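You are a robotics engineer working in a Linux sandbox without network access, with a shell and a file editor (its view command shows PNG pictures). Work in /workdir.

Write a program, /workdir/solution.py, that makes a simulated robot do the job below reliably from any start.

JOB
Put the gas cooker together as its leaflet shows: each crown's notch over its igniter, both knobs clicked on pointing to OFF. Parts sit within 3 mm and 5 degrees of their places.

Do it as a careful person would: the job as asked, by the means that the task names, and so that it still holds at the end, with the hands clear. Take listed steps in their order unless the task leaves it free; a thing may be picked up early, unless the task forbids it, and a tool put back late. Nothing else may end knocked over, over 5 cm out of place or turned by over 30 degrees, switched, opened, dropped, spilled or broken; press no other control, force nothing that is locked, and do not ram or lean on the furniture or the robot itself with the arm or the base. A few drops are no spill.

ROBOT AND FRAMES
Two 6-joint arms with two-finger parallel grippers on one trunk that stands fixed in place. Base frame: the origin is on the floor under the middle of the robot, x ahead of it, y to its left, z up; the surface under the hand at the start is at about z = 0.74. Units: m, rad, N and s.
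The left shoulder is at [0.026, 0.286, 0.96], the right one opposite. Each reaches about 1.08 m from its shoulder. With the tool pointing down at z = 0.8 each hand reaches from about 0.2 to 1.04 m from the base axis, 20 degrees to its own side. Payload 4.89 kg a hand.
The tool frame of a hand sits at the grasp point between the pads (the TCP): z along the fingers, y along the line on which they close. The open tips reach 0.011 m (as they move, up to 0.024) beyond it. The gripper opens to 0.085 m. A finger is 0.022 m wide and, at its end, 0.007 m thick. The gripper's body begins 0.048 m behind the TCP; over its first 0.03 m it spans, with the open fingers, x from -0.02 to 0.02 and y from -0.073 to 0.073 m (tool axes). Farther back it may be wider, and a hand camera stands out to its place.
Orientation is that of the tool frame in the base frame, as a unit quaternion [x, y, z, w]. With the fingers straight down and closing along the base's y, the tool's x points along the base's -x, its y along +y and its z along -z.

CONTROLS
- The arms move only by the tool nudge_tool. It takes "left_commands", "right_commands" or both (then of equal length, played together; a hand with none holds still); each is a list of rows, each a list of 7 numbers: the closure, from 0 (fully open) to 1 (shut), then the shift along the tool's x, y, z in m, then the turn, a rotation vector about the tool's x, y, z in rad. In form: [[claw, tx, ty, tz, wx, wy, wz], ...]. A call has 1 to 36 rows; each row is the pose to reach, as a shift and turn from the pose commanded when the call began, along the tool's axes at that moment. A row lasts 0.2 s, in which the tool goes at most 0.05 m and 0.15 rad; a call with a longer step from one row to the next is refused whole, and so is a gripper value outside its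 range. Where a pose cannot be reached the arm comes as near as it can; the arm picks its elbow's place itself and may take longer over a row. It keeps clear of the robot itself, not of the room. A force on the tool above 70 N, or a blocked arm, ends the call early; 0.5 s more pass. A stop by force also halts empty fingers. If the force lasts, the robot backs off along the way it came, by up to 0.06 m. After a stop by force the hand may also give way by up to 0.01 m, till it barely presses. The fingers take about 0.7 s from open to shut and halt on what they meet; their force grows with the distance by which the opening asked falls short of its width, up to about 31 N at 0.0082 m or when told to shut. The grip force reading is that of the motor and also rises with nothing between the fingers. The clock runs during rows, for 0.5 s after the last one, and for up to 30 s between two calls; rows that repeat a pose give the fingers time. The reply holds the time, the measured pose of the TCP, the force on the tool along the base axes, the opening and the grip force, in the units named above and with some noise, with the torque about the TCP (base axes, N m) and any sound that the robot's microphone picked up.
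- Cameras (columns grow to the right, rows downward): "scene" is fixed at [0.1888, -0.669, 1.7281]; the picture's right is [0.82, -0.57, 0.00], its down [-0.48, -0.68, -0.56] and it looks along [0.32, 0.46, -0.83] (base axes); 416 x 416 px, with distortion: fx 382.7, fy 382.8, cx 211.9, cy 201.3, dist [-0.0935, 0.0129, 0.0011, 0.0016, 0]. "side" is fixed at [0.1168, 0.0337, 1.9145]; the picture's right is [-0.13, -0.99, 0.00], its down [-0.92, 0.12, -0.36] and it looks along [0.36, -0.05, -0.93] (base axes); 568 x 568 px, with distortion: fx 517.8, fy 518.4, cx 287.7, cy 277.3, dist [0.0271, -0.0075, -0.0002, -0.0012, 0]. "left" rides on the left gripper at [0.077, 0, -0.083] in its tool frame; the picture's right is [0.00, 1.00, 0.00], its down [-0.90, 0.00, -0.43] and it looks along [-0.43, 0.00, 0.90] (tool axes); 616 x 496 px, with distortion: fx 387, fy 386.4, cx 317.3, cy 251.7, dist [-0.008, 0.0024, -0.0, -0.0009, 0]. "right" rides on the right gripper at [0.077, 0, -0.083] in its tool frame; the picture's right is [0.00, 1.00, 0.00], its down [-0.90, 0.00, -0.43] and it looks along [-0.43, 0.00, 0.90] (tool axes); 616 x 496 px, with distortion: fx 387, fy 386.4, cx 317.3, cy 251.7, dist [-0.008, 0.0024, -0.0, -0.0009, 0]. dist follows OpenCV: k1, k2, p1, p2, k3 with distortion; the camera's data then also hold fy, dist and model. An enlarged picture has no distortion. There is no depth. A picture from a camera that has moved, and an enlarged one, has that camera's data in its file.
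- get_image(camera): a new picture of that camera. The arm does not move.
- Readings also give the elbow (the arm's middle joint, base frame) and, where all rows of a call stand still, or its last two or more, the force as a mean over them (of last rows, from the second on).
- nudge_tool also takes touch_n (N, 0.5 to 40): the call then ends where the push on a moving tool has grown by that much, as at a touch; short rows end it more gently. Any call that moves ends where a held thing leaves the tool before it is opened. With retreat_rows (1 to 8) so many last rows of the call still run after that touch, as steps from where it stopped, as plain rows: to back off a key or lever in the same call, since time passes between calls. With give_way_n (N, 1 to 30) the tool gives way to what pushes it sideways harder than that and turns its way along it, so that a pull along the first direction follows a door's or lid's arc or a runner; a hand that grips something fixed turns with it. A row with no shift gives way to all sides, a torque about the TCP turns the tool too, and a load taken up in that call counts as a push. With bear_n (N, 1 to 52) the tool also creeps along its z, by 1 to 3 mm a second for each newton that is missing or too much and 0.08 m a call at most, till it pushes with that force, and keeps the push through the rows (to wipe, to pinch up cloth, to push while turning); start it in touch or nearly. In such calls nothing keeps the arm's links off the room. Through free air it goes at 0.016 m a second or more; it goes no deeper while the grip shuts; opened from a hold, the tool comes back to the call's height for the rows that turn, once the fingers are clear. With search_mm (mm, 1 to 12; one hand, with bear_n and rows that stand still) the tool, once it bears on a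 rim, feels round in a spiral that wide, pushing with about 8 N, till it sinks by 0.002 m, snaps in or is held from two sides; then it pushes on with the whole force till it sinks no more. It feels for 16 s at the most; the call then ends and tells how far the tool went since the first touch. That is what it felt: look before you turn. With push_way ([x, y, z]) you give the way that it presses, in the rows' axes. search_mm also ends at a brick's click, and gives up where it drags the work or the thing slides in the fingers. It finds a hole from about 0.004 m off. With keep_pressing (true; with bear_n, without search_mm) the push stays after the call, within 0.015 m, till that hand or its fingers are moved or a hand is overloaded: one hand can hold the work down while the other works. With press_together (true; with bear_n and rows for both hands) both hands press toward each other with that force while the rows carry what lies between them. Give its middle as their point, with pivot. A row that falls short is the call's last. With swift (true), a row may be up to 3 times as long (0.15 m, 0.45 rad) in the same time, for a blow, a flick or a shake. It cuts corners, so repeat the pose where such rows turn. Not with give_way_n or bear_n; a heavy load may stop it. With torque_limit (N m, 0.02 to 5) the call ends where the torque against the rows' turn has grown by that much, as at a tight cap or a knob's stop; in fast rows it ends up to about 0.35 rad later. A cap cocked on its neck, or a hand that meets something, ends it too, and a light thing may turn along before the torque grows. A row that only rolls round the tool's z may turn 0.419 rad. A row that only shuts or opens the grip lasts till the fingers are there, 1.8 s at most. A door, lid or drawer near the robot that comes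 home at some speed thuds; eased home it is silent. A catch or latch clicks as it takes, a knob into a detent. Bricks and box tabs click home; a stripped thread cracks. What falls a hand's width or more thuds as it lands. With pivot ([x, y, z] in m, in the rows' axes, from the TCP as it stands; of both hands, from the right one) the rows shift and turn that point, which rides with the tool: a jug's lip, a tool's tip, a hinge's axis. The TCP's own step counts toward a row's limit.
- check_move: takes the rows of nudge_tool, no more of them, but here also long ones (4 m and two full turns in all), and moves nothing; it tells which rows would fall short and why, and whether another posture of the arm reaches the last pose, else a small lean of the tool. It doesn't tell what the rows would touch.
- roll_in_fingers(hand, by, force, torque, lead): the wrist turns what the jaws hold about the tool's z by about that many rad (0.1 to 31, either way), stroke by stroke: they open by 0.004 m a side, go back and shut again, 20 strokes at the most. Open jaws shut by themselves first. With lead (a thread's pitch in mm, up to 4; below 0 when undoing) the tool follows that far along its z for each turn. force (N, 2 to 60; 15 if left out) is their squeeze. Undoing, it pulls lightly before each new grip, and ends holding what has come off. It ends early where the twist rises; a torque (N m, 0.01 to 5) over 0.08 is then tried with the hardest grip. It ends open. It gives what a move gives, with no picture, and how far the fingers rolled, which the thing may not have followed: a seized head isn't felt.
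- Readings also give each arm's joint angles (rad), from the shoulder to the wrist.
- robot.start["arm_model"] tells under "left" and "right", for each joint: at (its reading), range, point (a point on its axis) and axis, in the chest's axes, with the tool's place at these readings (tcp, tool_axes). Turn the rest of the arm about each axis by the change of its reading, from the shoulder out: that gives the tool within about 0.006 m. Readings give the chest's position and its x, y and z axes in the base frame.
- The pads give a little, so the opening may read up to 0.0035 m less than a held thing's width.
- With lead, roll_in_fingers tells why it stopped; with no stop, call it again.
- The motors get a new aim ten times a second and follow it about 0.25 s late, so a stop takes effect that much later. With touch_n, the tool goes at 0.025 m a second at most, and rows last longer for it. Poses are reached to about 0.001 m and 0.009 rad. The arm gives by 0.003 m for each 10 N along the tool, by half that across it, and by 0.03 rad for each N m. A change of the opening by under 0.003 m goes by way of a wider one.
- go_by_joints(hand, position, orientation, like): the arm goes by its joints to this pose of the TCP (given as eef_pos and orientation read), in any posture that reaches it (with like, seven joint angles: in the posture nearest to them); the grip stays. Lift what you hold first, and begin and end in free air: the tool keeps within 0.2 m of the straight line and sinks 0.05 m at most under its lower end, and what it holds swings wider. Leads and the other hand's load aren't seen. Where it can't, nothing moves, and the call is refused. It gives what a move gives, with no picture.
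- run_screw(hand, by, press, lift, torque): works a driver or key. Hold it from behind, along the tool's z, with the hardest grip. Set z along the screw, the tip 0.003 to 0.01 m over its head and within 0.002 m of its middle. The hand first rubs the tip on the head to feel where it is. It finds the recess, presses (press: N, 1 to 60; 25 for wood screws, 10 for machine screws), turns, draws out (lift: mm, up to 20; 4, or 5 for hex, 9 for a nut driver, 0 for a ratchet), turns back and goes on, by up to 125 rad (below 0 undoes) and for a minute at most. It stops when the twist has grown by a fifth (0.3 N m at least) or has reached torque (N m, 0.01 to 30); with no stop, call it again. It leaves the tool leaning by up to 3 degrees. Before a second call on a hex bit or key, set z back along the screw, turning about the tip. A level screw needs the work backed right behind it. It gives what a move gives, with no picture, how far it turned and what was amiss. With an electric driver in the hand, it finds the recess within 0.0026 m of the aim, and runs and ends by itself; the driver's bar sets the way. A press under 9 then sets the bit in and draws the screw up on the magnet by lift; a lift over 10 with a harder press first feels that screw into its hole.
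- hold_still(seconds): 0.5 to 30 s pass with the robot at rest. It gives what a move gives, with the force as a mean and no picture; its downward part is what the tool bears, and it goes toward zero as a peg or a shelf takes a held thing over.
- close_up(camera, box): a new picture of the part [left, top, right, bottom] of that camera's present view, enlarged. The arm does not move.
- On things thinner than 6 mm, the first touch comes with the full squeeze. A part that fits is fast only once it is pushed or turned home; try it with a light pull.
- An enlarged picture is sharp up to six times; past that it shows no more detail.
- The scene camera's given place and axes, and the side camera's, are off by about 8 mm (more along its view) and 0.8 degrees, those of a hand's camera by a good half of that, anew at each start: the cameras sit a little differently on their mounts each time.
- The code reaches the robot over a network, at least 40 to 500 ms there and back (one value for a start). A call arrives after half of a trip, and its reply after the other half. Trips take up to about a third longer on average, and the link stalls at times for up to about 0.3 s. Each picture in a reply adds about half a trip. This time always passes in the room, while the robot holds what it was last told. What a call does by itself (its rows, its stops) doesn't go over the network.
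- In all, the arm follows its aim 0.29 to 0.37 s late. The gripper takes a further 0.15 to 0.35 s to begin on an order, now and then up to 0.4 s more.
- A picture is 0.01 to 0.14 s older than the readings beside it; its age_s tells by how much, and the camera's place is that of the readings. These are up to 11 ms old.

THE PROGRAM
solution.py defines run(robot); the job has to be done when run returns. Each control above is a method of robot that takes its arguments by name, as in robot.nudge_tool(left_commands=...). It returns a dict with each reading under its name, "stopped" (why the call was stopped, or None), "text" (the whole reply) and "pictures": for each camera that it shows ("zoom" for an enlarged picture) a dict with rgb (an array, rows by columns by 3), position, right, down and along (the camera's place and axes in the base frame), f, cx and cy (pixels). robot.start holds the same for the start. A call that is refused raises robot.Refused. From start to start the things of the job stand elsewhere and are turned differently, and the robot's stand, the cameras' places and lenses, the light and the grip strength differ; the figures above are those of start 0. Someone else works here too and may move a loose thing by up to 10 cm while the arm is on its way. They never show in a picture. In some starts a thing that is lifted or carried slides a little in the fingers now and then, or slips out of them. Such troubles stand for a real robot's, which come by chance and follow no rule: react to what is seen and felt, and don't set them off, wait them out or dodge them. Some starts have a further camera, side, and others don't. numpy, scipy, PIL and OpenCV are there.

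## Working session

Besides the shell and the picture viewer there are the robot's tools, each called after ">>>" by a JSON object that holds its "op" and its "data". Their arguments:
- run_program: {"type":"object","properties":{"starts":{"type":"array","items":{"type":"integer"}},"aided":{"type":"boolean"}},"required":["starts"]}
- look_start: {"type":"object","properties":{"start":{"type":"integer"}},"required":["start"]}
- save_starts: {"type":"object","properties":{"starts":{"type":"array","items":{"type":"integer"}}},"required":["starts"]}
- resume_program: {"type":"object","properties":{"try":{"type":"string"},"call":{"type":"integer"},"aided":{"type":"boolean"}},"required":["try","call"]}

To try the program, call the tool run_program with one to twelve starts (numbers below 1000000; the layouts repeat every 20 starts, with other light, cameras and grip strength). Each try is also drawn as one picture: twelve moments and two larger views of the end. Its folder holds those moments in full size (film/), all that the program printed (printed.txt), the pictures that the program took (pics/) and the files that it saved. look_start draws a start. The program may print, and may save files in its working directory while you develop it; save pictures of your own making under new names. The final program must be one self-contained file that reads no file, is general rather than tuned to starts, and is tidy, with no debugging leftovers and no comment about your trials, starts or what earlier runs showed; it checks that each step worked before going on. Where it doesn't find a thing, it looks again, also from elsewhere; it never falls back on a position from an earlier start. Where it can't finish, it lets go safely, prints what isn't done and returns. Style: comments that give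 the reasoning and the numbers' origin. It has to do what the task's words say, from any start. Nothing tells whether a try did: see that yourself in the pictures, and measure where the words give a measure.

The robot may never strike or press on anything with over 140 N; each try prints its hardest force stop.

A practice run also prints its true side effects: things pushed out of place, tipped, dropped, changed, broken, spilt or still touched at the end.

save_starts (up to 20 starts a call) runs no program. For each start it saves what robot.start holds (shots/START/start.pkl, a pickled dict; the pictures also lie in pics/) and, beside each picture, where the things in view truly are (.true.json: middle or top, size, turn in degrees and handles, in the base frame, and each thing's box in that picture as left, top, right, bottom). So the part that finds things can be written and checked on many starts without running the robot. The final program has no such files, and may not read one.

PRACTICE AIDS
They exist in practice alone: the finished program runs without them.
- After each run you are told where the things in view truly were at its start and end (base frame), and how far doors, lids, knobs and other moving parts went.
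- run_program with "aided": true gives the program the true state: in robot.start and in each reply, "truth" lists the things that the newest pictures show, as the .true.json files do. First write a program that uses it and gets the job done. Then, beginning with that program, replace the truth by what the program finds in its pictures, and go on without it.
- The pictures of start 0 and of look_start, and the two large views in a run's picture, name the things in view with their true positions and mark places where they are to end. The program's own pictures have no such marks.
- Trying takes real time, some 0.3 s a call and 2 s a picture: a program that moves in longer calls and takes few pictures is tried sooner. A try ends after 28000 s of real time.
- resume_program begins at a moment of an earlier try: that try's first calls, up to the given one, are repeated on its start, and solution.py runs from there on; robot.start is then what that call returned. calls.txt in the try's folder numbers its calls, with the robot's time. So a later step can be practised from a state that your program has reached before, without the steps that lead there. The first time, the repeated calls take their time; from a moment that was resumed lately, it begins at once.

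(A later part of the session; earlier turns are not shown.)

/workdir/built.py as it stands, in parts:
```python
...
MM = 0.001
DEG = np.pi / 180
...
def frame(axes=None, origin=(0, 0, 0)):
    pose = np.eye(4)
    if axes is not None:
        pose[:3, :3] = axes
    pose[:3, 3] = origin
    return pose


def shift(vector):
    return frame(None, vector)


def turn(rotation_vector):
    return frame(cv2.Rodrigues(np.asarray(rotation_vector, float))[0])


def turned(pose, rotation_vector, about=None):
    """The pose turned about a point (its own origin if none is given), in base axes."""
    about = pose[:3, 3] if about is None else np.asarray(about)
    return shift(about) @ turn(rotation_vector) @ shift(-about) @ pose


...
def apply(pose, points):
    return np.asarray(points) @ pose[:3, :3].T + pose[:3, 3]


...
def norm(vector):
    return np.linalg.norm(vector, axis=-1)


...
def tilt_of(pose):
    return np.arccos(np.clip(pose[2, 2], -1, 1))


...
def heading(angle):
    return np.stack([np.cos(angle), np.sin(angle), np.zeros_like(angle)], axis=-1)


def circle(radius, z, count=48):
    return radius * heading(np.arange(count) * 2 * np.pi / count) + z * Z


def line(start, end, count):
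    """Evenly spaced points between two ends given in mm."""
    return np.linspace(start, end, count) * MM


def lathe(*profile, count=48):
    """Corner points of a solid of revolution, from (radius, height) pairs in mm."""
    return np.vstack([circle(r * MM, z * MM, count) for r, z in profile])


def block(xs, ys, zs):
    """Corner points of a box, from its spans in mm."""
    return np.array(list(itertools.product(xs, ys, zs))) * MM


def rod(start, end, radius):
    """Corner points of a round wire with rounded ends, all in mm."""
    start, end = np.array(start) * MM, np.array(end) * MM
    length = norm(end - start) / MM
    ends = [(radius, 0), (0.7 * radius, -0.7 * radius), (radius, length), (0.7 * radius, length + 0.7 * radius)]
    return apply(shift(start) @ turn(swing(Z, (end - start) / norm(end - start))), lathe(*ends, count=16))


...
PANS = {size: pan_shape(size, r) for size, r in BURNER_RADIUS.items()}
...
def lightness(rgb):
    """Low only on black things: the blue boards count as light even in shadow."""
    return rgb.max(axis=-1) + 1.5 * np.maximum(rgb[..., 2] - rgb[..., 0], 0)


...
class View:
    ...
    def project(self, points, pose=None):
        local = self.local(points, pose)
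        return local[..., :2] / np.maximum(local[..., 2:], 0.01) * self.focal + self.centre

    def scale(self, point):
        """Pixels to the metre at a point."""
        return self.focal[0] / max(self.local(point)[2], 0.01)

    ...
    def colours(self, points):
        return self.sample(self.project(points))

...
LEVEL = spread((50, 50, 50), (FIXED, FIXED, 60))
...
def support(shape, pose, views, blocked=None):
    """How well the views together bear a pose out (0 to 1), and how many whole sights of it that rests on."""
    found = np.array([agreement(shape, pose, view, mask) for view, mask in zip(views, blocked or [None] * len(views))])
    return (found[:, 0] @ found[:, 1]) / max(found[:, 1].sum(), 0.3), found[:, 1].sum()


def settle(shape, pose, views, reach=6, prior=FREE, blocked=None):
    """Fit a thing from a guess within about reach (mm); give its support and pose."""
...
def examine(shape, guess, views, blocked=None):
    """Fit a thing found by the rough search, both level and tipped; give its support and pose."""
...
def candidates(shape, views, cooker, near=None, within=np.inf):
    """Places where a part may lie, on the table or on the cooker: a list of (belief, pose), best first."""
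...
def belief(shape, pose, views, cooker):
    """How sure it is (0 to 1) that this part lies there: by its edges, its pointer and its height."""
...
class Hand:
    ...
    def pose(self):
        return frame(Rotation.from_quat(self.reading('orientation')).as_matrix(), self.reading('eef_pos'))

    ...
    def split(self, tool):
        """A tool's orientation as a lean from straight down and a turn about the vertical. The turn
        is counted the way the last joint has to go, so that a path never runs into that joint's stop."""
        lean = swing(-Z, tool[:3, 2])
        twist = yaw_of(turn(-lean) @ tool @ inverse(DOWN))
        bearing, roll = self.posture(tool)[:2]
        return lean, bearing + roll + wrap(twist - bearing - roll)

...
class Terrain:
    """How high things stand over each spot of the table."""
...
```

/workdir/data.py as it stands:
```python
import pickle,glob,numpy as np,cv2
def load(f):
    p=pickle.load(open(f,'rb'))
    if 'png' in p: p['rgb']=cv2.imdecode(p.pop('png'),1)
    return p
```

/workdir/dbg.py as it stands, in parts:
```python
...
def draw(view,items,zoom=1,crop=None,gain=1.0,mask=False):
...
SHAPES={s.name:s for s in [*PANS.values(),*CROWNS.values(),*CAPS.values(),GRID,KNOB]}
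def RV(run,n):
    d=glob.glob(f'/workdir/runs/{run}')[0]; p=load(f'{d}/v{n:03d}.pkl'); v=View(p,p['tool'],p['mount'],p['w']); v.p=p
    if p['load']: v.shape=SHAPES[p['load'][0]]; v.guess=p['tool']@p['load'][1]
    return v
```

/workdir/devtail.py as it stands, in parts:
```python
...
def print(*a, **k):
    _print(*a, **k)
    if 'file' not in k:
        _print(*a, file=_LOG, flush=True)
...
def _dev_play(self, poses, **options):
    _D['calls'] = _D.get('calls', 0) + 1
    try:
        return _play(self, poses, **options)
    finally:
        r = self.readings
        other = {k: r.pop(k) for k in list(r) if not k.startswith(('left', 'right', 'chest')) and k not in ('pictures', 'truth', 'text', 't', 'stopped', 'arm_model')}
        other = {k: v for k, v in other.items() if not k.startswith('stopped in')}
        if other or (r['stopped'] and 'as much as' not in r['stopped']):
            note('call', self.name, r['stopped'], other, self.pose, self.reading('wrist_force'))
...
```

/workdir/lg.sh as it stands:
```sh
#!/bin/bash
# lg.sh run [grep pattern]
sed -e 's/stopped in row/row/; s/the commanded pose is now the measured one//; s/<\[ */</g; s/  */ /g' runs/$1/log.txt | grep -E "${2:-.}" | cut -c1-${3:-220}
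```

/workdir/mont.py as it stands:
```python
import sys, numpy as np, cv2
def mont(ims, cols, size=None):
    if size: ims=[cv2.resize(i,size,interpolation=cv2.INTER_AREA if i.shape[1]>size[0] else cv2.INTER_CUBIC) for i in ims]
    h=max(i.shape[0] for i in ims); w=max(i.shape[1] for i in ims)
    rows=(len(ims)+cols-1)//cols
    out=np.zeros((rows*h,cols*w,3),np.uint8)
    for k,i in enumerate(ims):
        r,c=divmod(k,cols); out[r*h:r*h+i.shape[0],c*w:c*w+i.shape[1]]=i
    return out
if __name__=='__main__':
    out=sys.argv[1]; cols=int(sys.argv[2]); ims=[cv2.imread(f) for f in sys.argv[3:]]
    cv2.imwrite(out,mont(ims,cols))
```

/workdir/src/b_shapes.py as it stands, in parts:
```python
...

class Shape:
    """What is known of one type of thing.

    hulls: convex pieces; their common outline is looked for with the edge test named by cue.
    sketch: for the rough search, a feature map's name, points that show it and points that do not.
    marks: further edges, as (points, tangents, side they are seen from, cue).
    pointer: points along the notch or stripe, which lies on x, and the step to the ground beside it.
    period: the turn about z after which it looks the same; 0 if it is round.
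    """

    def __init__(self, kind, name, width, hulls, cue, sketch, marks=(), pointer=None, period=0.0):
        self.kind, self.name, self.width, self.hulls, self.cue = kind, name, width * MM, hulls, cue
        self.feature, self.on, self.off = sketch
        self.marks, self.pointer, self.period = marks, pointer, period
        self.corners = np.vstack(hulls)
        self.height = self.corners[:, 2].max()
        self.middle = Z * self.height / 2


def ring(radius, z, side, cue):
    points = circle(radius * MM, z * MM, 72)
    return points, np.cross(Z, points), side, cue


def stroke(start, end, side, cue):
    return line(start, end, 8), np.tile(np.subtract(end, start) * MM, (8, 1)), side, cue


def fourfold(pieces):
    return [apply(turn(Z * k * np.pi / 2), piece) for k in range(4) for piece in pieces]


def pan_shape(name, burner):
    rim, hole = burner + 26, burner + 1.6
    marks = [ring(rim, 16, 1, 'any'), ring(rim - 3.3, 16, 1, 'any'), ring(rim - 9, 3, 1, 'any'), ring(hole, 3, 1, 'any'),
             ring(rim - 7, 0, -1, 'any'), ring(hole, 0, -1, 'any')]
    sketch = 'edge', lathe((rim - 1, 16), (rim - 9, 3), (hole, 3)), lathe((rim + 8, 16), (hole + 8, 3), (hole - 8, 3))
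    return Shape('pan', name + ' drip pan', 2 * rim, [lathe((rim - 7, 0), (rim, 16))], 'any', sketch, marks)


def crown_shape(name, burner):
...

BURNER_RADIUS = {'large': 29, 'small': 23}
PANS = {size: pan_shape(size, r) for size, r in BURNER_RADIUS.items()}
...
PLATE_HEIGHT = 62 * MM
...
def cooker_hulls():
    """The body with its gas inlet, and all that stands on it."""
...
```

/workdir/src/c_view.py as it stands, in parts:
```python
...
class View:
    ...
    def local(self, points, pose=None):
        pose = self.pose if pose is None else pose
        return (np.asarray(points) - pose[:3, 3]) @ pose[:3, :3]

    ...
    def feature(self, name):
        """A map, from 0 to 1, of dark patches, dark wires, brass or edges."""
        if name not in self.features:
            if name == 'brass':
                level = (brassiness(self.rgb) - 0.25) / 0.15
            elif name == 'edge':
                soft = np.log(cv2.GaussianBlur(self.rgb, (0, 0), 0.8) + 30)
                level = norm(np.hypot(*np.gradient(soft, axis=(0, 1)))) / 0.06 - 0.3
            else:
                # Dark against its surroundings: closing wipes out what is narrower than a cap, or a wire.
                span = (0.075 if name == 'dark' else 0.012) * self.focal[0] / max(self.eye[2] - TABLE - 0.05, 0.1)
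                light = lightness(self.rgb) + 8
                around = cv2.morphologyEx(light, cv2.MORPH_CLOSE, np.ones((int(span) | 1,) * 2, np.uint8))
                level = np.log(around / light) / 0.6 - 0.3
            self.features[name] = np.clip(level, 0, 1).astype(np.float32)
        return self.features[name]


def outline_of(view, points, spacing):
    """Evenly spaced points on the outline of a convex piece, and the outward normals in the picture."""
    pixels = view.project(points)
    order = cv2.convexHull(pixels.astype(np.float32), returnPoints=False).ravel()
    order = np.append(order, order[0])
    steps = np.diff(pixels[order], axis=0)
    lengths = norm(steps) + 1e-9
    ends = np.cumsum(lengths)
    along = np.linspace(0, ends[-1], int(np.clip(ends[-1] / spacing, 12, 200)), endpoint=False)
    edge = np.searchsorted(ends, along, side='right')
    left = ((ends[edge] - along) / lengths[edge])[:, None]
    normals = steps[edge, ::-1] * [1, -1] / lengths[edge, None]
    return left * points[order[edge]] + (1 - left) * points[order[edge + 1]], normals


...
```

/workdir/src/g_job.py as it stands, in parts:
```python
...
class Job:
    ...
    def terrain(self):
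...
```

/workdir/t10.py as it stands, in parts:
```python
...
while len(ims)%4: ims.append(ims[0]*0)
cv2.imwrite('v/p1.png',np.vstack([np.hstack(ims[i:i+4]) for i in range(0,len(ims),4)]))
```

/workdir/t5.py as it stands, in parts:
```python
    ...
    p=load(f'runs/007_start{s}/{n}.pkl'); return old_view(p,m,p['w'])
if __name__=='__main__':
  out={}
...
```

```bash
cd /workdir && sed -i "s/if not k.startswith('stopped in')}/if not k.startswith(('stopped in', 'hardest', 'stops so', 'row '))}/" devtail.py && cat > cases.py <<'EOF'
from dbg import *
def cases(pat='014_*'):
    out=[]
    for f in sorted(glob.glob(f'/workdir/runs/{pat}/case*.pkl')):
        c=pickle.load(open(f,'rb')); c['run']=f.split('/')[-2]; c['shape']=SHAPES[c['name']]; c['c']=np.array(c['truth']['centre']); out.append(c)
    return out
def cviews(c): return [RV(c['run'],c['first']+k) for k in (1,2,3)]
def sheet(ims,cols,size,f='v/p1.png'):
    ims=[cv2.resize(i,(size,size)) for i in ims]
    while len(ims)%cols: ims.append(ims[0]*0)
    cv2.imwrite(f,np.vstack([np.hstack(ims[i:i+cols]) for i in range(0,len(ims),cols)]))
def label(im,t): cv2.putText(im,t,(4,16),0,.5,(0,0,255),1,cv2.LINE_AA); return im
EOF
python3 - <<'EOF'
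from cases import *
cs=cases(); print(len(cs)); ims=[]
for k,c in enumerate(cs):
    if c['shape'].kind in('cap','crown') :
        for v in cviews(c)[:2]:
            ims.append(label(draw(v,[],gain=1.8,crop=(c['c'],0.05,200)),f"{k} {c['name']} {c['truth']['tilt']}"))
sheet(ims,6,200)
EOF
```

```text
33
```

View /workdir/v/p1.png

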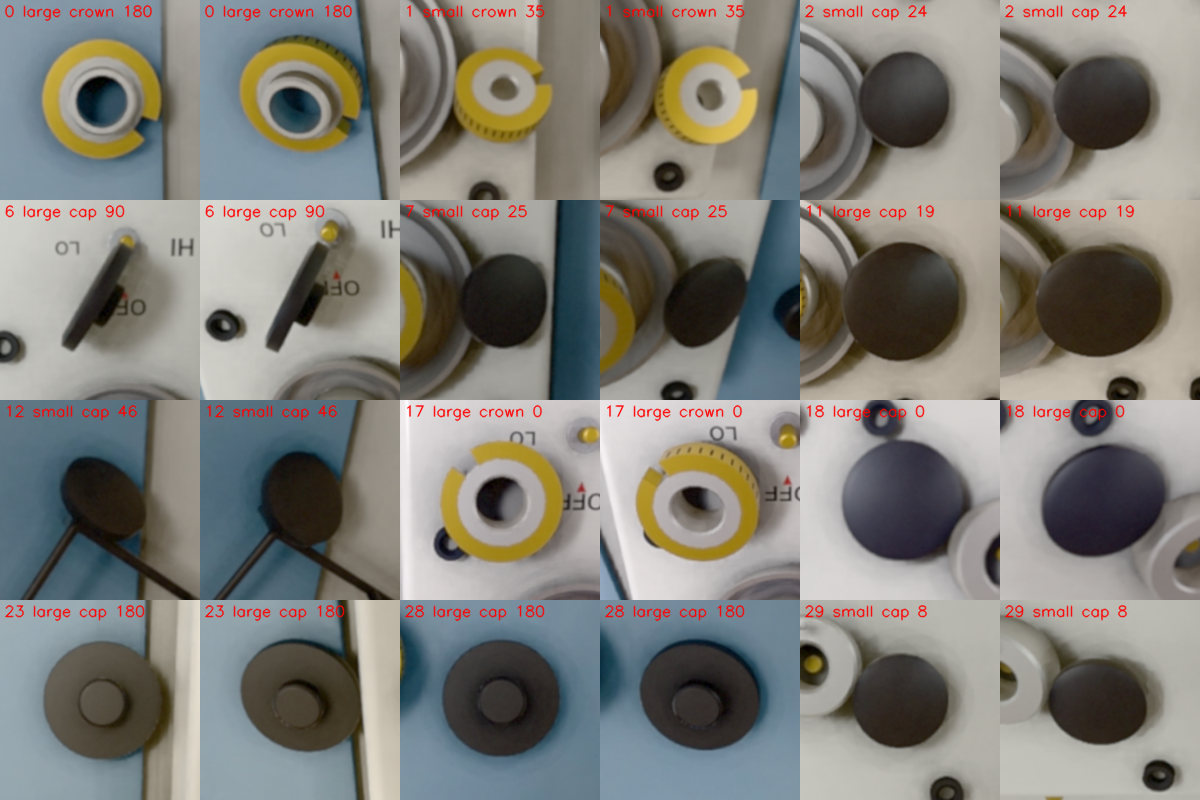

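```bash
cd /workdir && python3 - <<'EOF'
from cases import *
cs=cases(); ims=[]
def prof(v,pose,z,rs):
    return np.array([np.median(lightness(v.colours(apply(pose,circle(r*MM,z*MM,72))))) for r in rs])
for k in (0,23,28,17,1):
    c=cs[k]; vs=cviews(c); s=c['shape']
    flip=turn(X*np.pi) if c['truth']['tilt']>90 else np.eye(4)
    g=shift(c['c'])@flip@shift(-s.middle)
    m,p=settle(s,g,vs,4,LEVEL) if c['truth']['tilt'] in(0,180) else examine(s,g,vs)
    print(k,s.name,m,(apply(p,s.middle)-c['c'])*1000,tilt_of(p)/DEG)
    for v in vs[:2]:
        im=draw(v,[(s,p)],gain=1.8,crop=(c['c'],0.036,400))
        cc=v.project(c['c']); h=int(0.036*v.scale(c['c'])); o=np.round(cc-h).astype(int); z=400/(2*h)
        b=s.width/MM/2
        rings=[(b-11.7,2),(b-16.7,0),(b-11.7,10)] if (s.kind=='crown' and k==0) else [(b-16.7,24)] if s.kind=='crown' else [(b-17.5,1)]
        for r,zz in rings:
            for q in (v.project(apply(p,circle(r*MM,zz*MM,36)))-o+.5)*z-.5: cv2.circle(im,tuple(np.round(q*4).astype(int)),4,(0,255,0),-1,cv2.LINE_AA,2)
        ims.append(im)
sheet(ims[:4]+ims[6:],4,380)
EOF
```

```text
0 large crown 0.8000652865287937 [-0.0353  0.2024 -0.0412] 179.9999979086902
23 large cap 0.7361462548052292 [0.3605 0.443  0.9283] 179.99999829245272
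28 large cap 0.8166847410500958 [-0.2833 -0.1703  0.7215] 179.99999647980107
17 large crown 0.7613055523301657 [-0.213  -0.0447 -0.0471] 1.4787793334710982e-06
1 small crown 0.8590473870041416 [ 0.0108  0.5663 -0.7656] 36.02576046618238
```

View /workdir/v/p1.png

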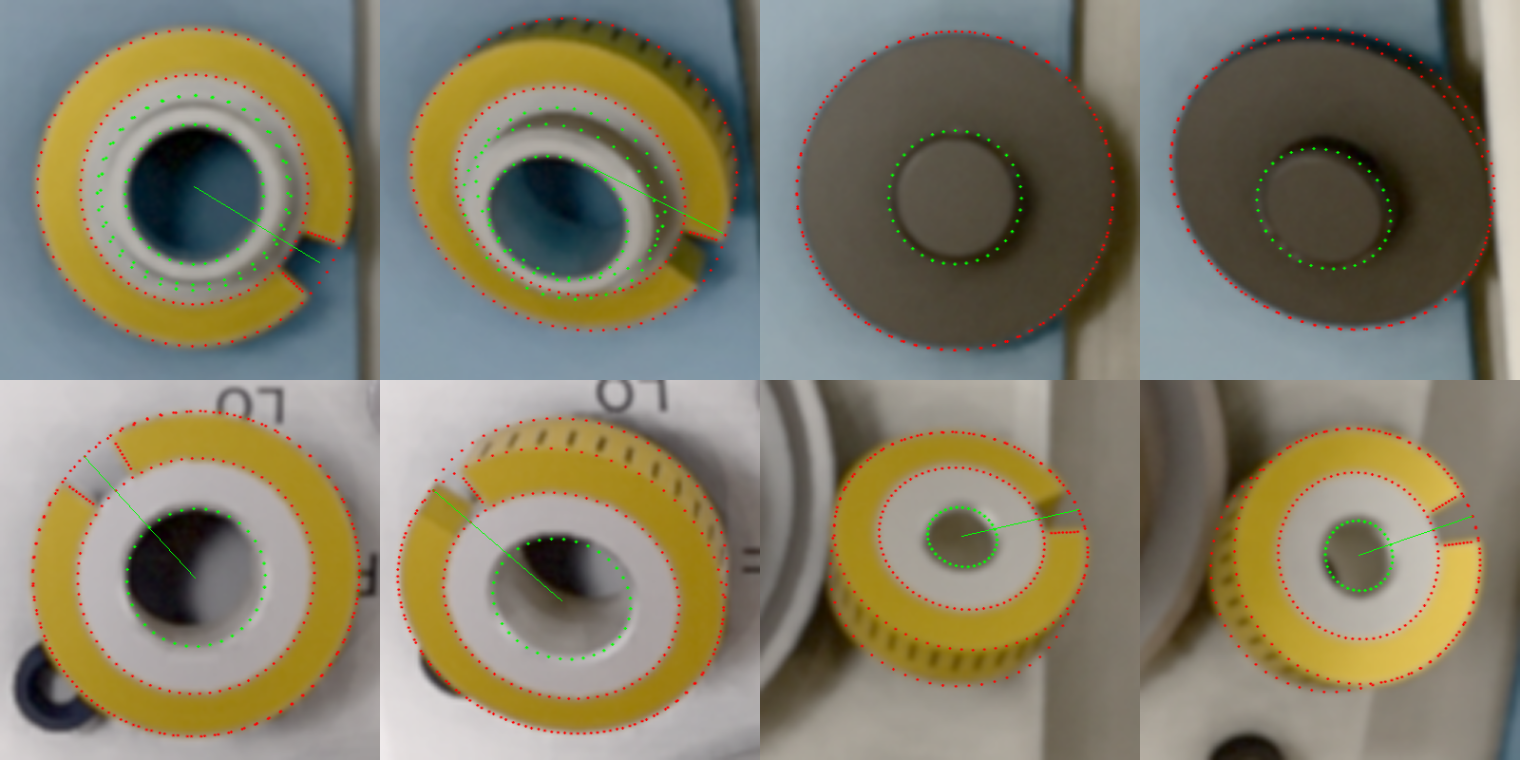

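```bash
cd /workdir && python3 - <<'EOF'
def sub(f,a,b,n=1):
    s=open(f).read(); assert a in s,(f,a); open(f,'w').write(s.replace(a,b,n))
def between(f,a,b,new):
    s=open(f).read(); i=s.index(a); j=s.index(b,i); open(f,'w').write(s[:i]+new+s[j:])
B='src/b_shapes.py'
between(B,'class Shape:','BURNER_RADIUS =','''class Shape:
    """What is known of one type of thing.

    hulls: convex pieces; their common outline is looked for with the edge test named by cue.
    sketch: for the rough search, a feature map's name, points that show it and points that do not.
    skeleton: rings and strokes that show whichever way up it lies.
    marks: further edges, as (points, tangents, side they are seen from, cue).
    pointer: points along the notch or stripe, which lies on x, and the step to the ground beside it.
    spigot: the radius and length (mm) of the stub on its underside.
    period: the turn about z after which it looks the same; 0 if it is round.
    """

    def __init__(self, kind, name, width, hulls, cue, sketch, skeleton=(), marks=(), pointer=None, spigot=None, period=0.0):
        self.kind, self.name, self.width, self.hulls, self.cue = kind, name, width * MM, hulls, cue
        self.feature, self.on, self.off = sketch
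        self.skeleton, self.marks, self.pointer, self.spigot, self.period = skeleton, marks, pointer, spigot, period
        self.corners = np.vstack(hulls + ([lathe((spigot[0], 0), count=16)] if spigot else []))
        self.height = self.corners[:, 2].max()
        self.middle = Z * self.height / 2


def ring(radius, z, side=0, cue=None, count=72):
    points = circle(radius * MM, z * MM, count)
    return points, np.cross(Z, points), side, cue


def stroke(start, end, side=0, cue=None, count=8):
    return line(start, end, count), np.tile(np.subtract(end, start) * MM, (count, 1)), side, cue


def fourfold(pieces):
    return [apply(turn(Z * k * np.pi / 2), piece) for k in range(4) for piece in pieces]


def pan_shape(name, burner):
    rim, hole = burner + 26, burner + 1.6
    marks = [ring(rim, 16, 1, 'any'), ring(rim - 3.3, 16, 1, 'any'), ring(rim - 9, 3, 1, 'any'), ring(hole, 3, 1, 'any'),
             ring(rim - 7, 0, -1, 'any'), ring(hole, 0, -1, 'any')]
    sketch = 'edge', lathe((rim - 1, 16), (rim - 9, 3), (hole, 3)), lathe((rim + 8, 16), (hole + 8, 3), (hole - 8, 3))
    return Shape('pan', name + ' drip pan', 2 * rim, [lathe((rim - 7, 0), (rim, 16))], 'any', sketch,
                 [ring(rim, 16, count=24), ring(hole, 1.5, count=16)], marks)


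def crown_shape(name, burner):
    hub, bore, half = burner - 8, burner - 16.7, 11.5 * DEG
    marks = [ring(burner, 24, 1, 'any'), ring(hub, 24, 1, 'hub'), ring(hub, 10, -1, 'hub'), ring(bore, 0, -1, 'any', 36)]
    for angle, span in ((half, (hub + 1.5, burner - 1.5)), (-half, (burner - 1.5, hub + 1.5))):
        ends = np.outer(span, heading(angle))
        marks += [stroke(*(ends + 24 * Z), 1, 'brass'), stroke(*(ends + 10 * Z), -1, 'brass')]
    sketch = 'brass', lathe((burner - 5, 20), (burner - 3, 20)), lathe((burner + 9, 20), (hub - 7, 24))
    pointer = line((hub + 2, 0, 24), (burner - 2, 0, 24), 5), 1.7 * half * burner * MM * Y
    return Shape('crown', name + ' crown', 2 * burner, [lathe((burner, 10), (burner, 24))], 'brass', sketch,
                 [ring(burner, 24, 1, count=20), ring(burner, 10, -1, count=20)], marks, pointer, (burner - 13.3, 10), 2 * np.pi)


def cap_shape(name, burner):
    rim, spigot = burner + 0.5, burner - 17.4
    hulls = [lathe((rim, 8), (rim, 13.5), (0.7 * rim, 15.2), (0.3 * rim, 16)), lathe((spigot - 1, 0), (spigot, 1.5), (spigot, 8))]
    # The glossy side mirrors the ground, so the face's own edge is often the clearer one.
    marks = [ring(rim, 13.5, 1, 'any'), ring(rim, 8, -1, 'any')]
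    sketch = 'dark', lathe((0.4 * rim, 14), (rim - 8, 14), (rim - 4, 14)), lathe((rim + 6, 12), (rim + 9, 12))
    return Shape('cap', name + ' cap', 2 * rim, hulls, 'dark', sketch,
                 [ring(rim, 13.5, 1, count=20), ring(rim, 8, -1, count=20)], marks, spigot=(spigot, 8))


def grid_shape():
    # A quarter of it: a side of the frame, a leg, and the two lengths of a pan support.
    wires = [((68, -68, 30), (68, 68, 30)), ((68, 68, 2), (68, 68, 30)), ((68, 0, 30), (63, 0, 52)), ((63, 0, 52), (28, 0, 52))]
    on = fourfold([line((68, -68, 30), (68, 68, 30), 24), line((63, 0, 52), (28, 0, 52), 3)])
    off = fourfold([line((x, -55, 30), (x, 55, 30), 12) for x in (57, 79)])
    skeleton = [stroke(*ends, count=count) for ends, count in zip(fourfold(wires), (6, 2, 1, 3) * 4)]
    return Shape('grid', 'grid', 142, fourfold([rod(*ends, 2.75) for ends in wires]), 'dark',
                 ('wire', np.vstack(on), np.vstack(off)), skeleton, period=np.pi / 2)


def knob_shape():
    ridge = np.vstack([block((-16.5, 16.5), (-4, 4), (15, 27)), block((-15.5, 15.5), (-5, 5), (15, 27.5))])
    marks = [stroke((3, y, 28), (13.5, y, 28), 1, 'any') for y in (-1.6, 1.6)]
    sketch = 'dark', lathe((10, 16), (14, 16)), lathe((26, 12), (29, 12))
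    pointer = line((4, 0, 28), (13, 0, 28), 7), 3.8 * MM * Y
    return Shape('knob', 'knob', 36, [lathe((18, 0), (18, 15), (17, 16)), ridge], 'dark', sketch,
                 [ring(18, 15, 1, count=20), ring(18, 0, -1, count=20)], marks, pointer, period=2 * np.pi)


''')
C='src/c_view.py'
sub(C,'''def outline_of(''','''    def edge_field(self, name, blur):
        """The edges round a feature, smeared by blur (pixels), as the cosine and sine of twice their normal's angle."""
        down, right = np.gradient(np.log(cv2.GaussianBlur(self.rgb, (0, 0), 1.0) + 30), axis=(0, 1))
        field = np.dstack([(right ** 2 - down ** 2).sum(axis=2), (2 * right * down).sum(axis=2)])
        weight = self.feature('edge') * cv2.dilate(self.feature(name), np.ones((5, 5), np.uint8)) * (self.hidden == 0)
        # An edge is about 3 px wide, so this leaves a lone one at about 1 whatever the blur.
        return cv2.GaussianBlur(field * (weight / (norm(field) + 1e-9))[..., None], (0, 0), blur) * max(blur * 2.5 / 3, 1)


def outline_of(''')
sub(C,'''        return self.features[name]


    def edge''','''        return self.features[name]

    def edge''')
EOF
cat > tumble_dev.py <<'EOF'
from cases import *
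def skeleton_fit(shape, axes, middles, views, fields):
    points, tangents = (np.vstack([m[k] for m in shape.skeleton]).astype(np.float32) for k in (0, 1))
    sides = np.concatenate([np.full(len(m[0]), m[2]) for m in shape.skeleton])
    total = weight = 0
    for view, field in zip(views, fields):
        local_axes = (view.pose[:3, :3].T @ axes).astype(np.float32)
        origin = view.local(middles).astype(np.float32)
        at = local_axes @ (points - shape.middle).astype(np.float32).T + origin[..., None]
        along = local_axes @ tangents.T
        flat = at[:, :2] / np.maximum(at[:, 2:], 0.02)
        dx, dy = (along[:, :2] - flat * along[:, 2:]).transpose(1, 0, 2)
        px, py = (flat[:, k] * np.float32(view.focal[k]) + np.float32(view.centre[k]) for k in (0, 1))
        found = cv2.remap(field, px, py, cv2.INTER_NEAREST)
        match = np.clip((found[..., 0] * (dy * dy - dx * dx) - found[..., 1] * 2 * dx * dy) / (dx * dx + dy * dy + 1e-12), 0, 1)
        eye = -np.einsum('nij,ni->nj', local_axes, origin) + shape.middle
        shows = (sides == 0) | ((sides * (eye[:, 2:] - points[:, 2]) > 0) != (eye[:, :2] @ points[:, :2].T > (points[:, :2] ** 2).sum(axis=1)))
        total, weight = total + (match * shows).sum(axis=1), weight + shows.sum(axis=1)
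    return total / np.maximum(weight, 1)

def tumble(shape, views, point, terrain, within=0.05, count=30000, keep=120, rounds=(1,1,.7,.7,.5,.5,.35,.35)):
    rng = np.random.default_rng(0)
    scale = np.mean([view.scale(point) for view in views])
    coarse = np.clip(shape.width / 20, 4*MM, 7*MM)
    tilts = np.where(rng.random(count) < 0.6, rng.uniform(0, 45 * DEG, count), np.arccos(rng.uniform(-1, 1, count)))
    tilts = np.where(rng.random(count) < 0.2, np.pi - tilts, tilts)
    axes = Rotation.from_euler('zxz', np.column_stack([rng.uniform(0, 7, count), tilts, rng.uniform(0, 2*np.pi, count)])).as_matrix()
    middles = point + rng.normal(0, within / 2, (count, 3))
    feet = np.vstack([m[0] for m in shape.skeleton]) - shape.middle
    spots = np.einsum('nij,pj->npi', axes, feet) + middles[:, None]
    at = np.clip(np.round((spots[..., :2] - terrain.CORNER) / terrain.CELL).astype(int), 0, np.array(terrain.tight.shape[::-1]) - 1)
    middles[:, 2] += (terrain.tight[at[..., 1], at[..., 0]] - spots[..., 2]).max(axis=1) + rng.uniform(-10*MM, 20*MM, count)
    fields = {}
    for share in rounds:
        blur = coarse * share
        if share not in fields: fields = {share: [view.edge_field(shape.feature, blur * scale) for view in views]}
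        if len(axes) == count:
            best = np.argsort(-skeleton_fit(shape, axes, middles, views, fields[share]))[:keep]
            axes, middles = axes[best], middles[best]
        size = np.linspace(0, 1, 24)[:, None, None] * blur
        axes = Rotation.from_rotvec((size * rng.normal(0, 2.4 / shape.width, (24, keep, 3))).reshape(-1, 3)).as_matrix() @ np.tile(axes, (24, 1, 1))
        middles = (middles + size * rng.normal(0, (0.8, 0.8, 2), (24, keep, 3))).reshape(-1, 3)
        scores = skeleton_fit(shape, axes, middles, views, fields[share]).reshape(24, keep)
        best = scores.argmax(axis=0) * keep + np.arange(keep)
        axes, middles, scores = axes[best], middles[best], scores.max(axis=0)
    out=[]
    for k in np.argsort(-scores):
        if all(norm(middles[k]-middles[j])>0.01 or abs(axes[k][:,2]@axes[j][:,2])<np.cos(15*DEG) for j in out): out.append(k)
    return [(scores[k], frame(axes[k], middles[k]) @ shift(-shape.middle)) for k in out[:5]]
def terr(c):
    ck=c['cooker']; hulls=[apply(ck,h) for h in cooker_hulls()]+[apply(ck@p,h) for n,p in c['fitted'] for h in SHAPES[n].hulls]
    return Terrain(ck[2,3]-PLATE_HEIGHT,hulls)
if __name__=='__main__':
  rng=np.random.default_rng(1); ims=[]
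  for k,c in enumerate(cases()):
    s=c['shape']; vs=cviews(c); t0=time.time()
    pt=c['c']+[*rng.normal(0,0.012 if s.width<.07 else .025,2),0]
    res=tumble(s,vs,pt,terr(c),0.03 if s.width<.07 else .06); t1=time.time()
    fits=[]
    for sc,p in res:
        for fl in (p, turned(p,p[:3,0]*np.pi,apply(p,s.middle if s.kind in('pan','grid') else Z*np.mean([m[0][0,2] for m in s.skeleton])))):
            for sp in ((0,45,90,135) if s.kind=='knob' else (0,)):
                fits.append(settle(s,fl@turn(Z*sp*DEG),vs,4))
    m,p=max(fits,key=lambda f:f[0]); e=(apply(p,s.middle)-c['c'])*1000
    print(k,s.name,c['truth']['tilt'],'| top %.2f err %.0f tilt %.0f'%(res[0][0],norm(apply(res[0][1],s.middle)-c['c'])*1000,tilt_of(res[0][1])/DEG),'| fit %.2f err %.1f tilt %.0f'%(m,norm(e),tilt_of(p)/DEG),'t %.1f %.1f'%(t1-t0,time.time()-t1), 'BAD' if norm(e)>3.5 or abs(tilt_of(p)/DEG-c['truth']['tilt'])>7 else '')
    ims.append(label(draw(vs[1],[(s,p)],gain=1.6,crop=(c['c'],max(s.width*.75,.035),200)),f"{k} {c['truth']['tilt']} {m:.2f}"))
  sheet(ims,7,200)
EOF
python3 tumble_dev.py
```

```text
0 large crown 180 | top 0.97 err 2 tilt 164 | fit 0.85 err 10.0 tilt 0 t 3.6 0.7 BAD
1 small crown 35 | top 0.98 err 4 tilt 10 | fit 0.86 err 0.9 tilt 36 t 2.5 0.6 
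2 small cap 24 | top 0.98 err 8 tilt 155 | fit 0.66 err 2.1 tilt 26 t 1.7 0.5 
3 grid 28 | top 0.73 err 4 tilt 27 | fit 0.79 err 0.7 tilt 28 t 1.7 1.4 
4 knob 25 | top 0.85 err 7 tilt 63 | fit 0.42 err 12.1 tilt 134 t 2.2 1.6 BAD
5 knob 0 | top 0.96 err 5 tilt 123 | fit 0.83 err 1.7 tilt 0 t 2.6 1.7 
6 large cap 90 | top 0.91 err 4 tilt 87 | fit 0.75 err 1.1 tilt 88 t 2.1 0.4 
7 small cap 25 | top 0.95 err 2 tilt 22 | fit 0.68 err 0.8 tilt 24 t 1.4 0.4 
8 grid 23 | top 0.71 err 4 tilt 21 | fit 0.77 err 0.4 tilt 24 t 2.3 1.4 
9 grid 18 | top 0.73 err 4 tilt 19 | fit 0.79 err 0.5 tilt 18 t 2.8 1.6 
10 knob 163 | top 0.93 err 10 tilt 49 | fit 0.72 err 0.7 tilt 162 t 2.5 1.8 
11 large cap 19 | top 0.98 err 2 tilt 16 | fit 0.71 err 0.8 tilt 17 t 4.7 0.2 
12 small cap 46 | top 0.92 err 4 tilt 142 | fit 0.56 err 3.6 tilt 142 t 1.6 0.4 BAD
13 grid 180 | top 0.79 err 4 tilt 179 | fit 0.79 err 0.4 tilt 180 t 3.4 2.1 
14 grid 180 | top 0.79 err 7 tilt 175 | fit 0.81 err 0.9 tilt 180 t 6.7 1.8 
15 knob 138 | top 0.88 err 9 tilt 4 | fit 0.66 err 0.6 tilt 141 t 4.2 1.3 
16 knob 138 | top 0.00 err 61 tilt 67 | fit 0.00 err 60.6 tilt 67 t 3.7 0.4 BAD
17 large crown 0 | top 0.95 err 2 tilt 10 | fit 0.76 err 0.2 tilt 1 t 1.6 0.7 
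18 large cap 0 | top 1.00 err 2 tilt 5 | fit 0.75 err 5.5 tilt 179 t 1.2 0.3 BAD
19 grid 141 | top 0.75 err 6 tilt 139 | fit 0.80 err 1.1 tilt 141 t 2.1 1.5 
20 grid 30 | top 0.69 err 4 tilt 29 | fit 0.79 err 0.7 tilt 30 t 6.8 1.7 
21 knob 0 | top 0.95 err 7 tilt 64 | fit 0.86 err 0.8 tilt 1 t 4.0 2.0 
22 knob 0 | top 0.97 err 6 tilt 61 | fit 0.81 err 0.5 tilt 1 t 4.3 1.4 
23 large cap 180 | top 1.00 err 5 tilt 9 | fit 0.74 err 5.0 tilt 2 t 3.4 0.5 BAD
24 grid 180 | top 0.60 err 11 tilt 175 | fit 0.79 err 1.2 tilt 180 t 3.4 1.8 
25 grid 23 | top 0.72 err 3 tilt 22 | fit 0.78 err 1.1 tilt 23 t 7.7 1.7 
26 knob 0 | top 0.86 err 5 tilt 51 | fit 0.70 err 0.3 tilt 0 t 5.2 1.5 
27 small drip pan 15 | top 0.99 err 3 tilt 18 | fit 0.92 err 0.8 tilt 15 t 3.1 0.6 
28 large cap 180 | top 1.00 err 7 tilt 5 | fit 0.83 err 5.0 tilt 2 t 1.3 0.4 BAD
29 small cap 8 | top 0.98 err 1 tilt 14 | fit 0.75 err 6.0 tilt 172 t 1.5 0.5 BAD
30 grid 33 | top 0.75 err 3 tilt 37 | fit 0.75 err 0.5 tilt 33 t 4.5 2.1 
31 knob 90 | top 0.78 err 12 tilt 60 | fit 0.88 err 0.8 tilt 90 t 2.3 1.7 
32 knob 138 | top 0.77 err 14 tilt 51 | fit 0.47 err 0.5 tilt 136 t 2.4 1.5 
```

View /workdir/v/p1.png

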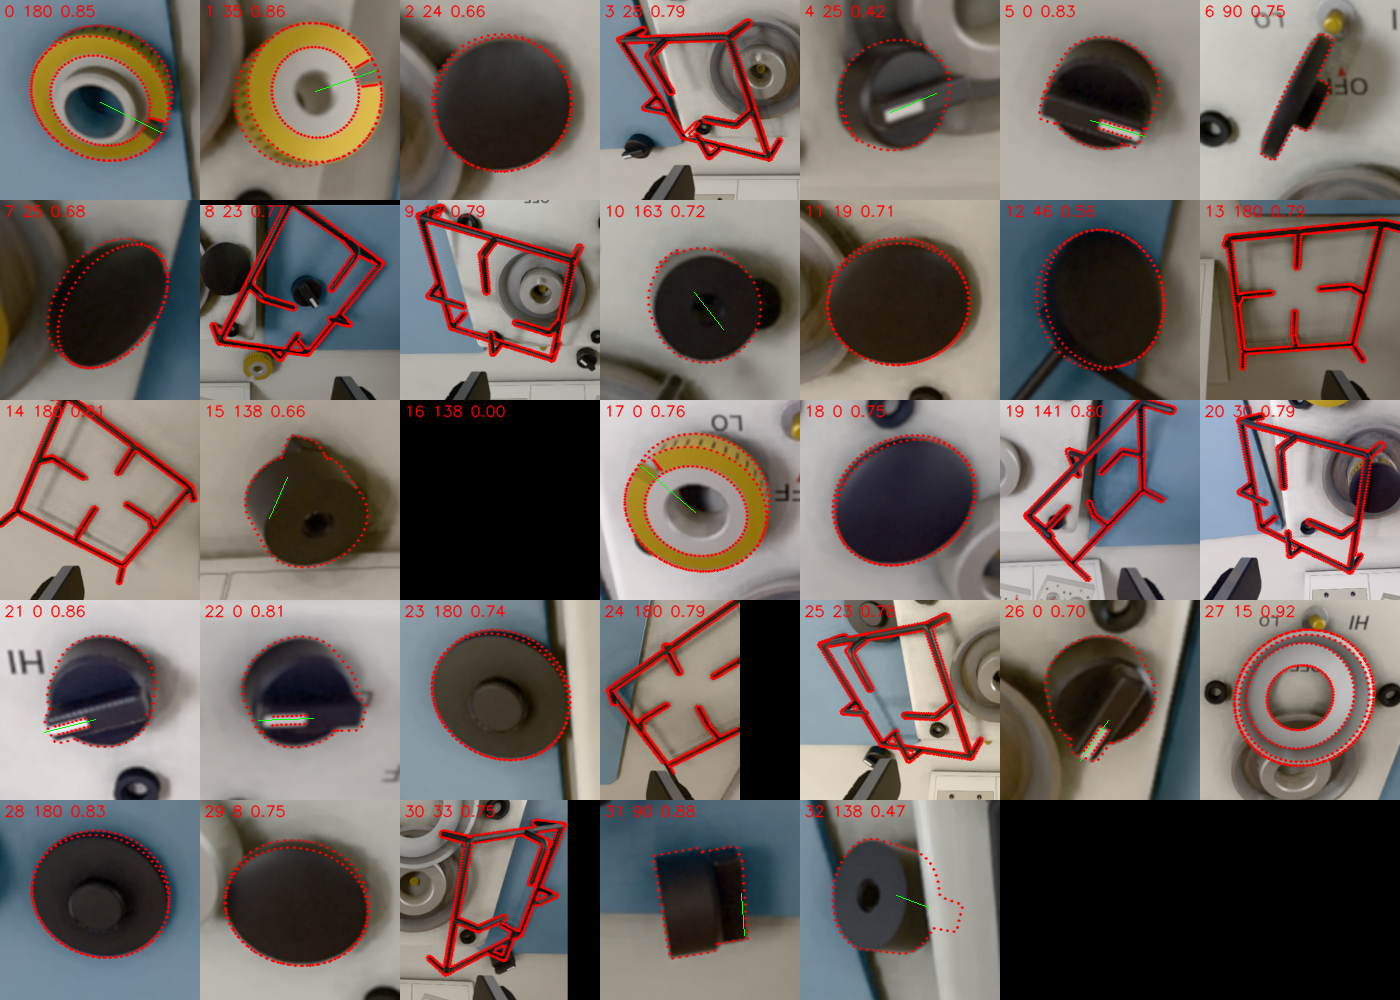

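```bash
cd /workdir && cat > t11.py <<'EOF'
from cases import *
def flipped(shape,pose):
    z=np.mean([m[0][0,2] for m in shape.skeleton]); return pose@turned(np.eye(4),X*np.pi,Z*z)
def shade(shape,pose,views):
    radius,length=shape.spigot; out=[]
    for view in views:
        def light(r,z): return np.log(8+view.colours(apply(pose,circle(r*MM,z*MM,36))).mean(axis=-1))
        dark=np.min([light(radius+.3,z) for z in (.4*length,.7*length)]+[light(radius+1,length)],axis=0)
        d=np.minimum(light(radius-2,0),light(radius+4.5,length))-dark
        out.append(np.mean(np.clip(d,0,.4)))
    return np.round(out,3)
for k,c in enumerate(cases()):
    s=c['shape']
    if not s.spigot or c['truth']['tilt']==90: continue
    vs=cviews(c); g=shift(c['c'])@(turn(X*np.pi) if c['truth']['tilt']>90 else np.eye(4))@shift(-s.middle)
    m,p=examine(s,g,vs)
    if p[2,2]>0: p=flipped(s,p)
    print(k,s.name,c['truth']['tilt'],'%.2f'%m,shade(s,p,vs))
# upright ones from the whole tries
import re
for run in sorted(glob.glob('runs/013_*')):
    out=[]
    for l in open(run+'/log.txt'):
        g=re.match(r'\s*\[\d+ p(\d+)\] grip (\w+ (?:cap|crown)) \w+ \S+ <\[(.*?)\] tilt 0.0',l)
        if g:
            s=SHAPES[g[2]]; vs=[RV(run[5:],int(g[1])-k) for k in (0,1)]; p=shift(np.array(g[3].split(),float)/1000)
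            out.append(g[2][0]+g[2][7]+str(shade(s,flipped(s,p),vs)))
    print(run,*out)
EOF
python3 t11.py; ./lg.sh 014_start18 . 150 | head -6; python3 - <<'EOF'
from cases import *
vs=[RV('014_start18',n) for n in (16,17)]; s=PANS['large']; ck=vs[0].p['cooker']
f=candidates(s,vs[:1],ck,np.array([.477,-.465,.75]),.17); print([(round(b,2),p[:3,3],tilt_of(p)/DEG) for b,p in f])
seen=apply(f[0][1],s.middle); m,p=examine(s,frame(None,seen-s.middle),vs); print(m,p[:3,3],tilt_of(p)/DEG,belief(s,p,vs,ck),[t for t in vs[0].p['truth'] if 'large drip' in t['name']])
sheet([draw(v,[(s,q)],gain=1.5,crop=(seen,.08,400)) for q in (f[0][1],p) for v in vs],4,350)
EOF
```

```text
0 large crown 180 0.81 [0.117 0.271 0.234]
1 small crown 35 0.86 [0.    0.005 0.   ]
2 small cap 24 0.65 [0.    0.004 0.   ]
7 small cap 25 0.61 [0.011 0.021 0.011]
11 large cap 19 0.71 [0.007 0.01  0.006]
12 small cap 46 0.36 [0.009 0.013 0.006]
17 large crown 0 0.76 [0. 0. 0.]
18 large cap 0 0.74 [0.001 0.002 0.   ]
23 large cap 180 0.74 [0.366 0.249 0.154]
28 large cap 180 0.82 [0.248 0.231 0.183]
29 small cap 8 0.74 [0.003 0.003 0.01 ]
runs/013_start2 lr[0. 0.] sr[0. 0.] sr[0. 0.] la[0.006 0.001] sa[0.011 0.004] sa[0.006 0.006]
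runs/013_start3 lr[0. 0.] sr[0.001 0.   ] la[0.003 0.001] la[0.002 0.002] sa[0.009 0.001] sa[0.001 0.004]
runs/013_start4 lr[0. 0.] sr[0.    0.008] la[0. 0.] sa[0.006 0.003]
runs/013_start5 lr[0. 0.] lr[0. 0.] la[0. 0.] la[0.01  0.001] sa[0.007 0.001] sa[0.014 0.017] sa[0.011 0.004] sa[0.02  0.013]
runs/013_start7 lr[0. 0.] sr[0.001 0.   ] la[0.    0.001] sa[0.009 0.001] sa[0.001 0.005]
runs/013_start8 lr[0. 0.] sr[0. 0.] la[0. 0.] sa[0.007 0.001]
 [24 p9] cooker left <627.9 30.1 801. ] tilt 0.0 yaw -0.0> [-1.7 -3.7 -9.5] 
 [24 p9] cooker right <627.9 29.9 802.8] tilt 0.0 yaw -0.1> [-3.2 2.9 -0.5] 
 [37 p15] survey large drip pan 0.80@477,-465 0.32@480,512; small drip pan 0.88@476,501 0.45@484,-466; large crown 0.79@477,-256; small crown 0.82@494
 [46 p19] grip small drip pan left 0.0003898 <476.6 501.2 746.2] tilt 9.5 yaw 0.0> 
 [48 p20] closer small drip pan 0.8768 (0.7386 0.7916) <476.6 501.3 746.3] tilt 9.4 yaw -0.0> 
 [51 p20] gripped 0.0039 0.0035 [-0. 0.8 -0.3] 
[(np.float64(0.29), array([ 0.4789, -0.468 ,  0.7365]), np.float64(6.484773950309972))]
0.5301968212071168 [ 0.4789 -0.468   0.7366] 6.60207068703708 0.29509591126843404 [{'name': 'large drip pan', 'centre': [0.478, -0.466, 0.755], 'size': [0.108, 0.108, 0.016], 'yaw': -20.0, 'tilt': 9, 'foot_top_z': [0.739, 0.771]}]
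```

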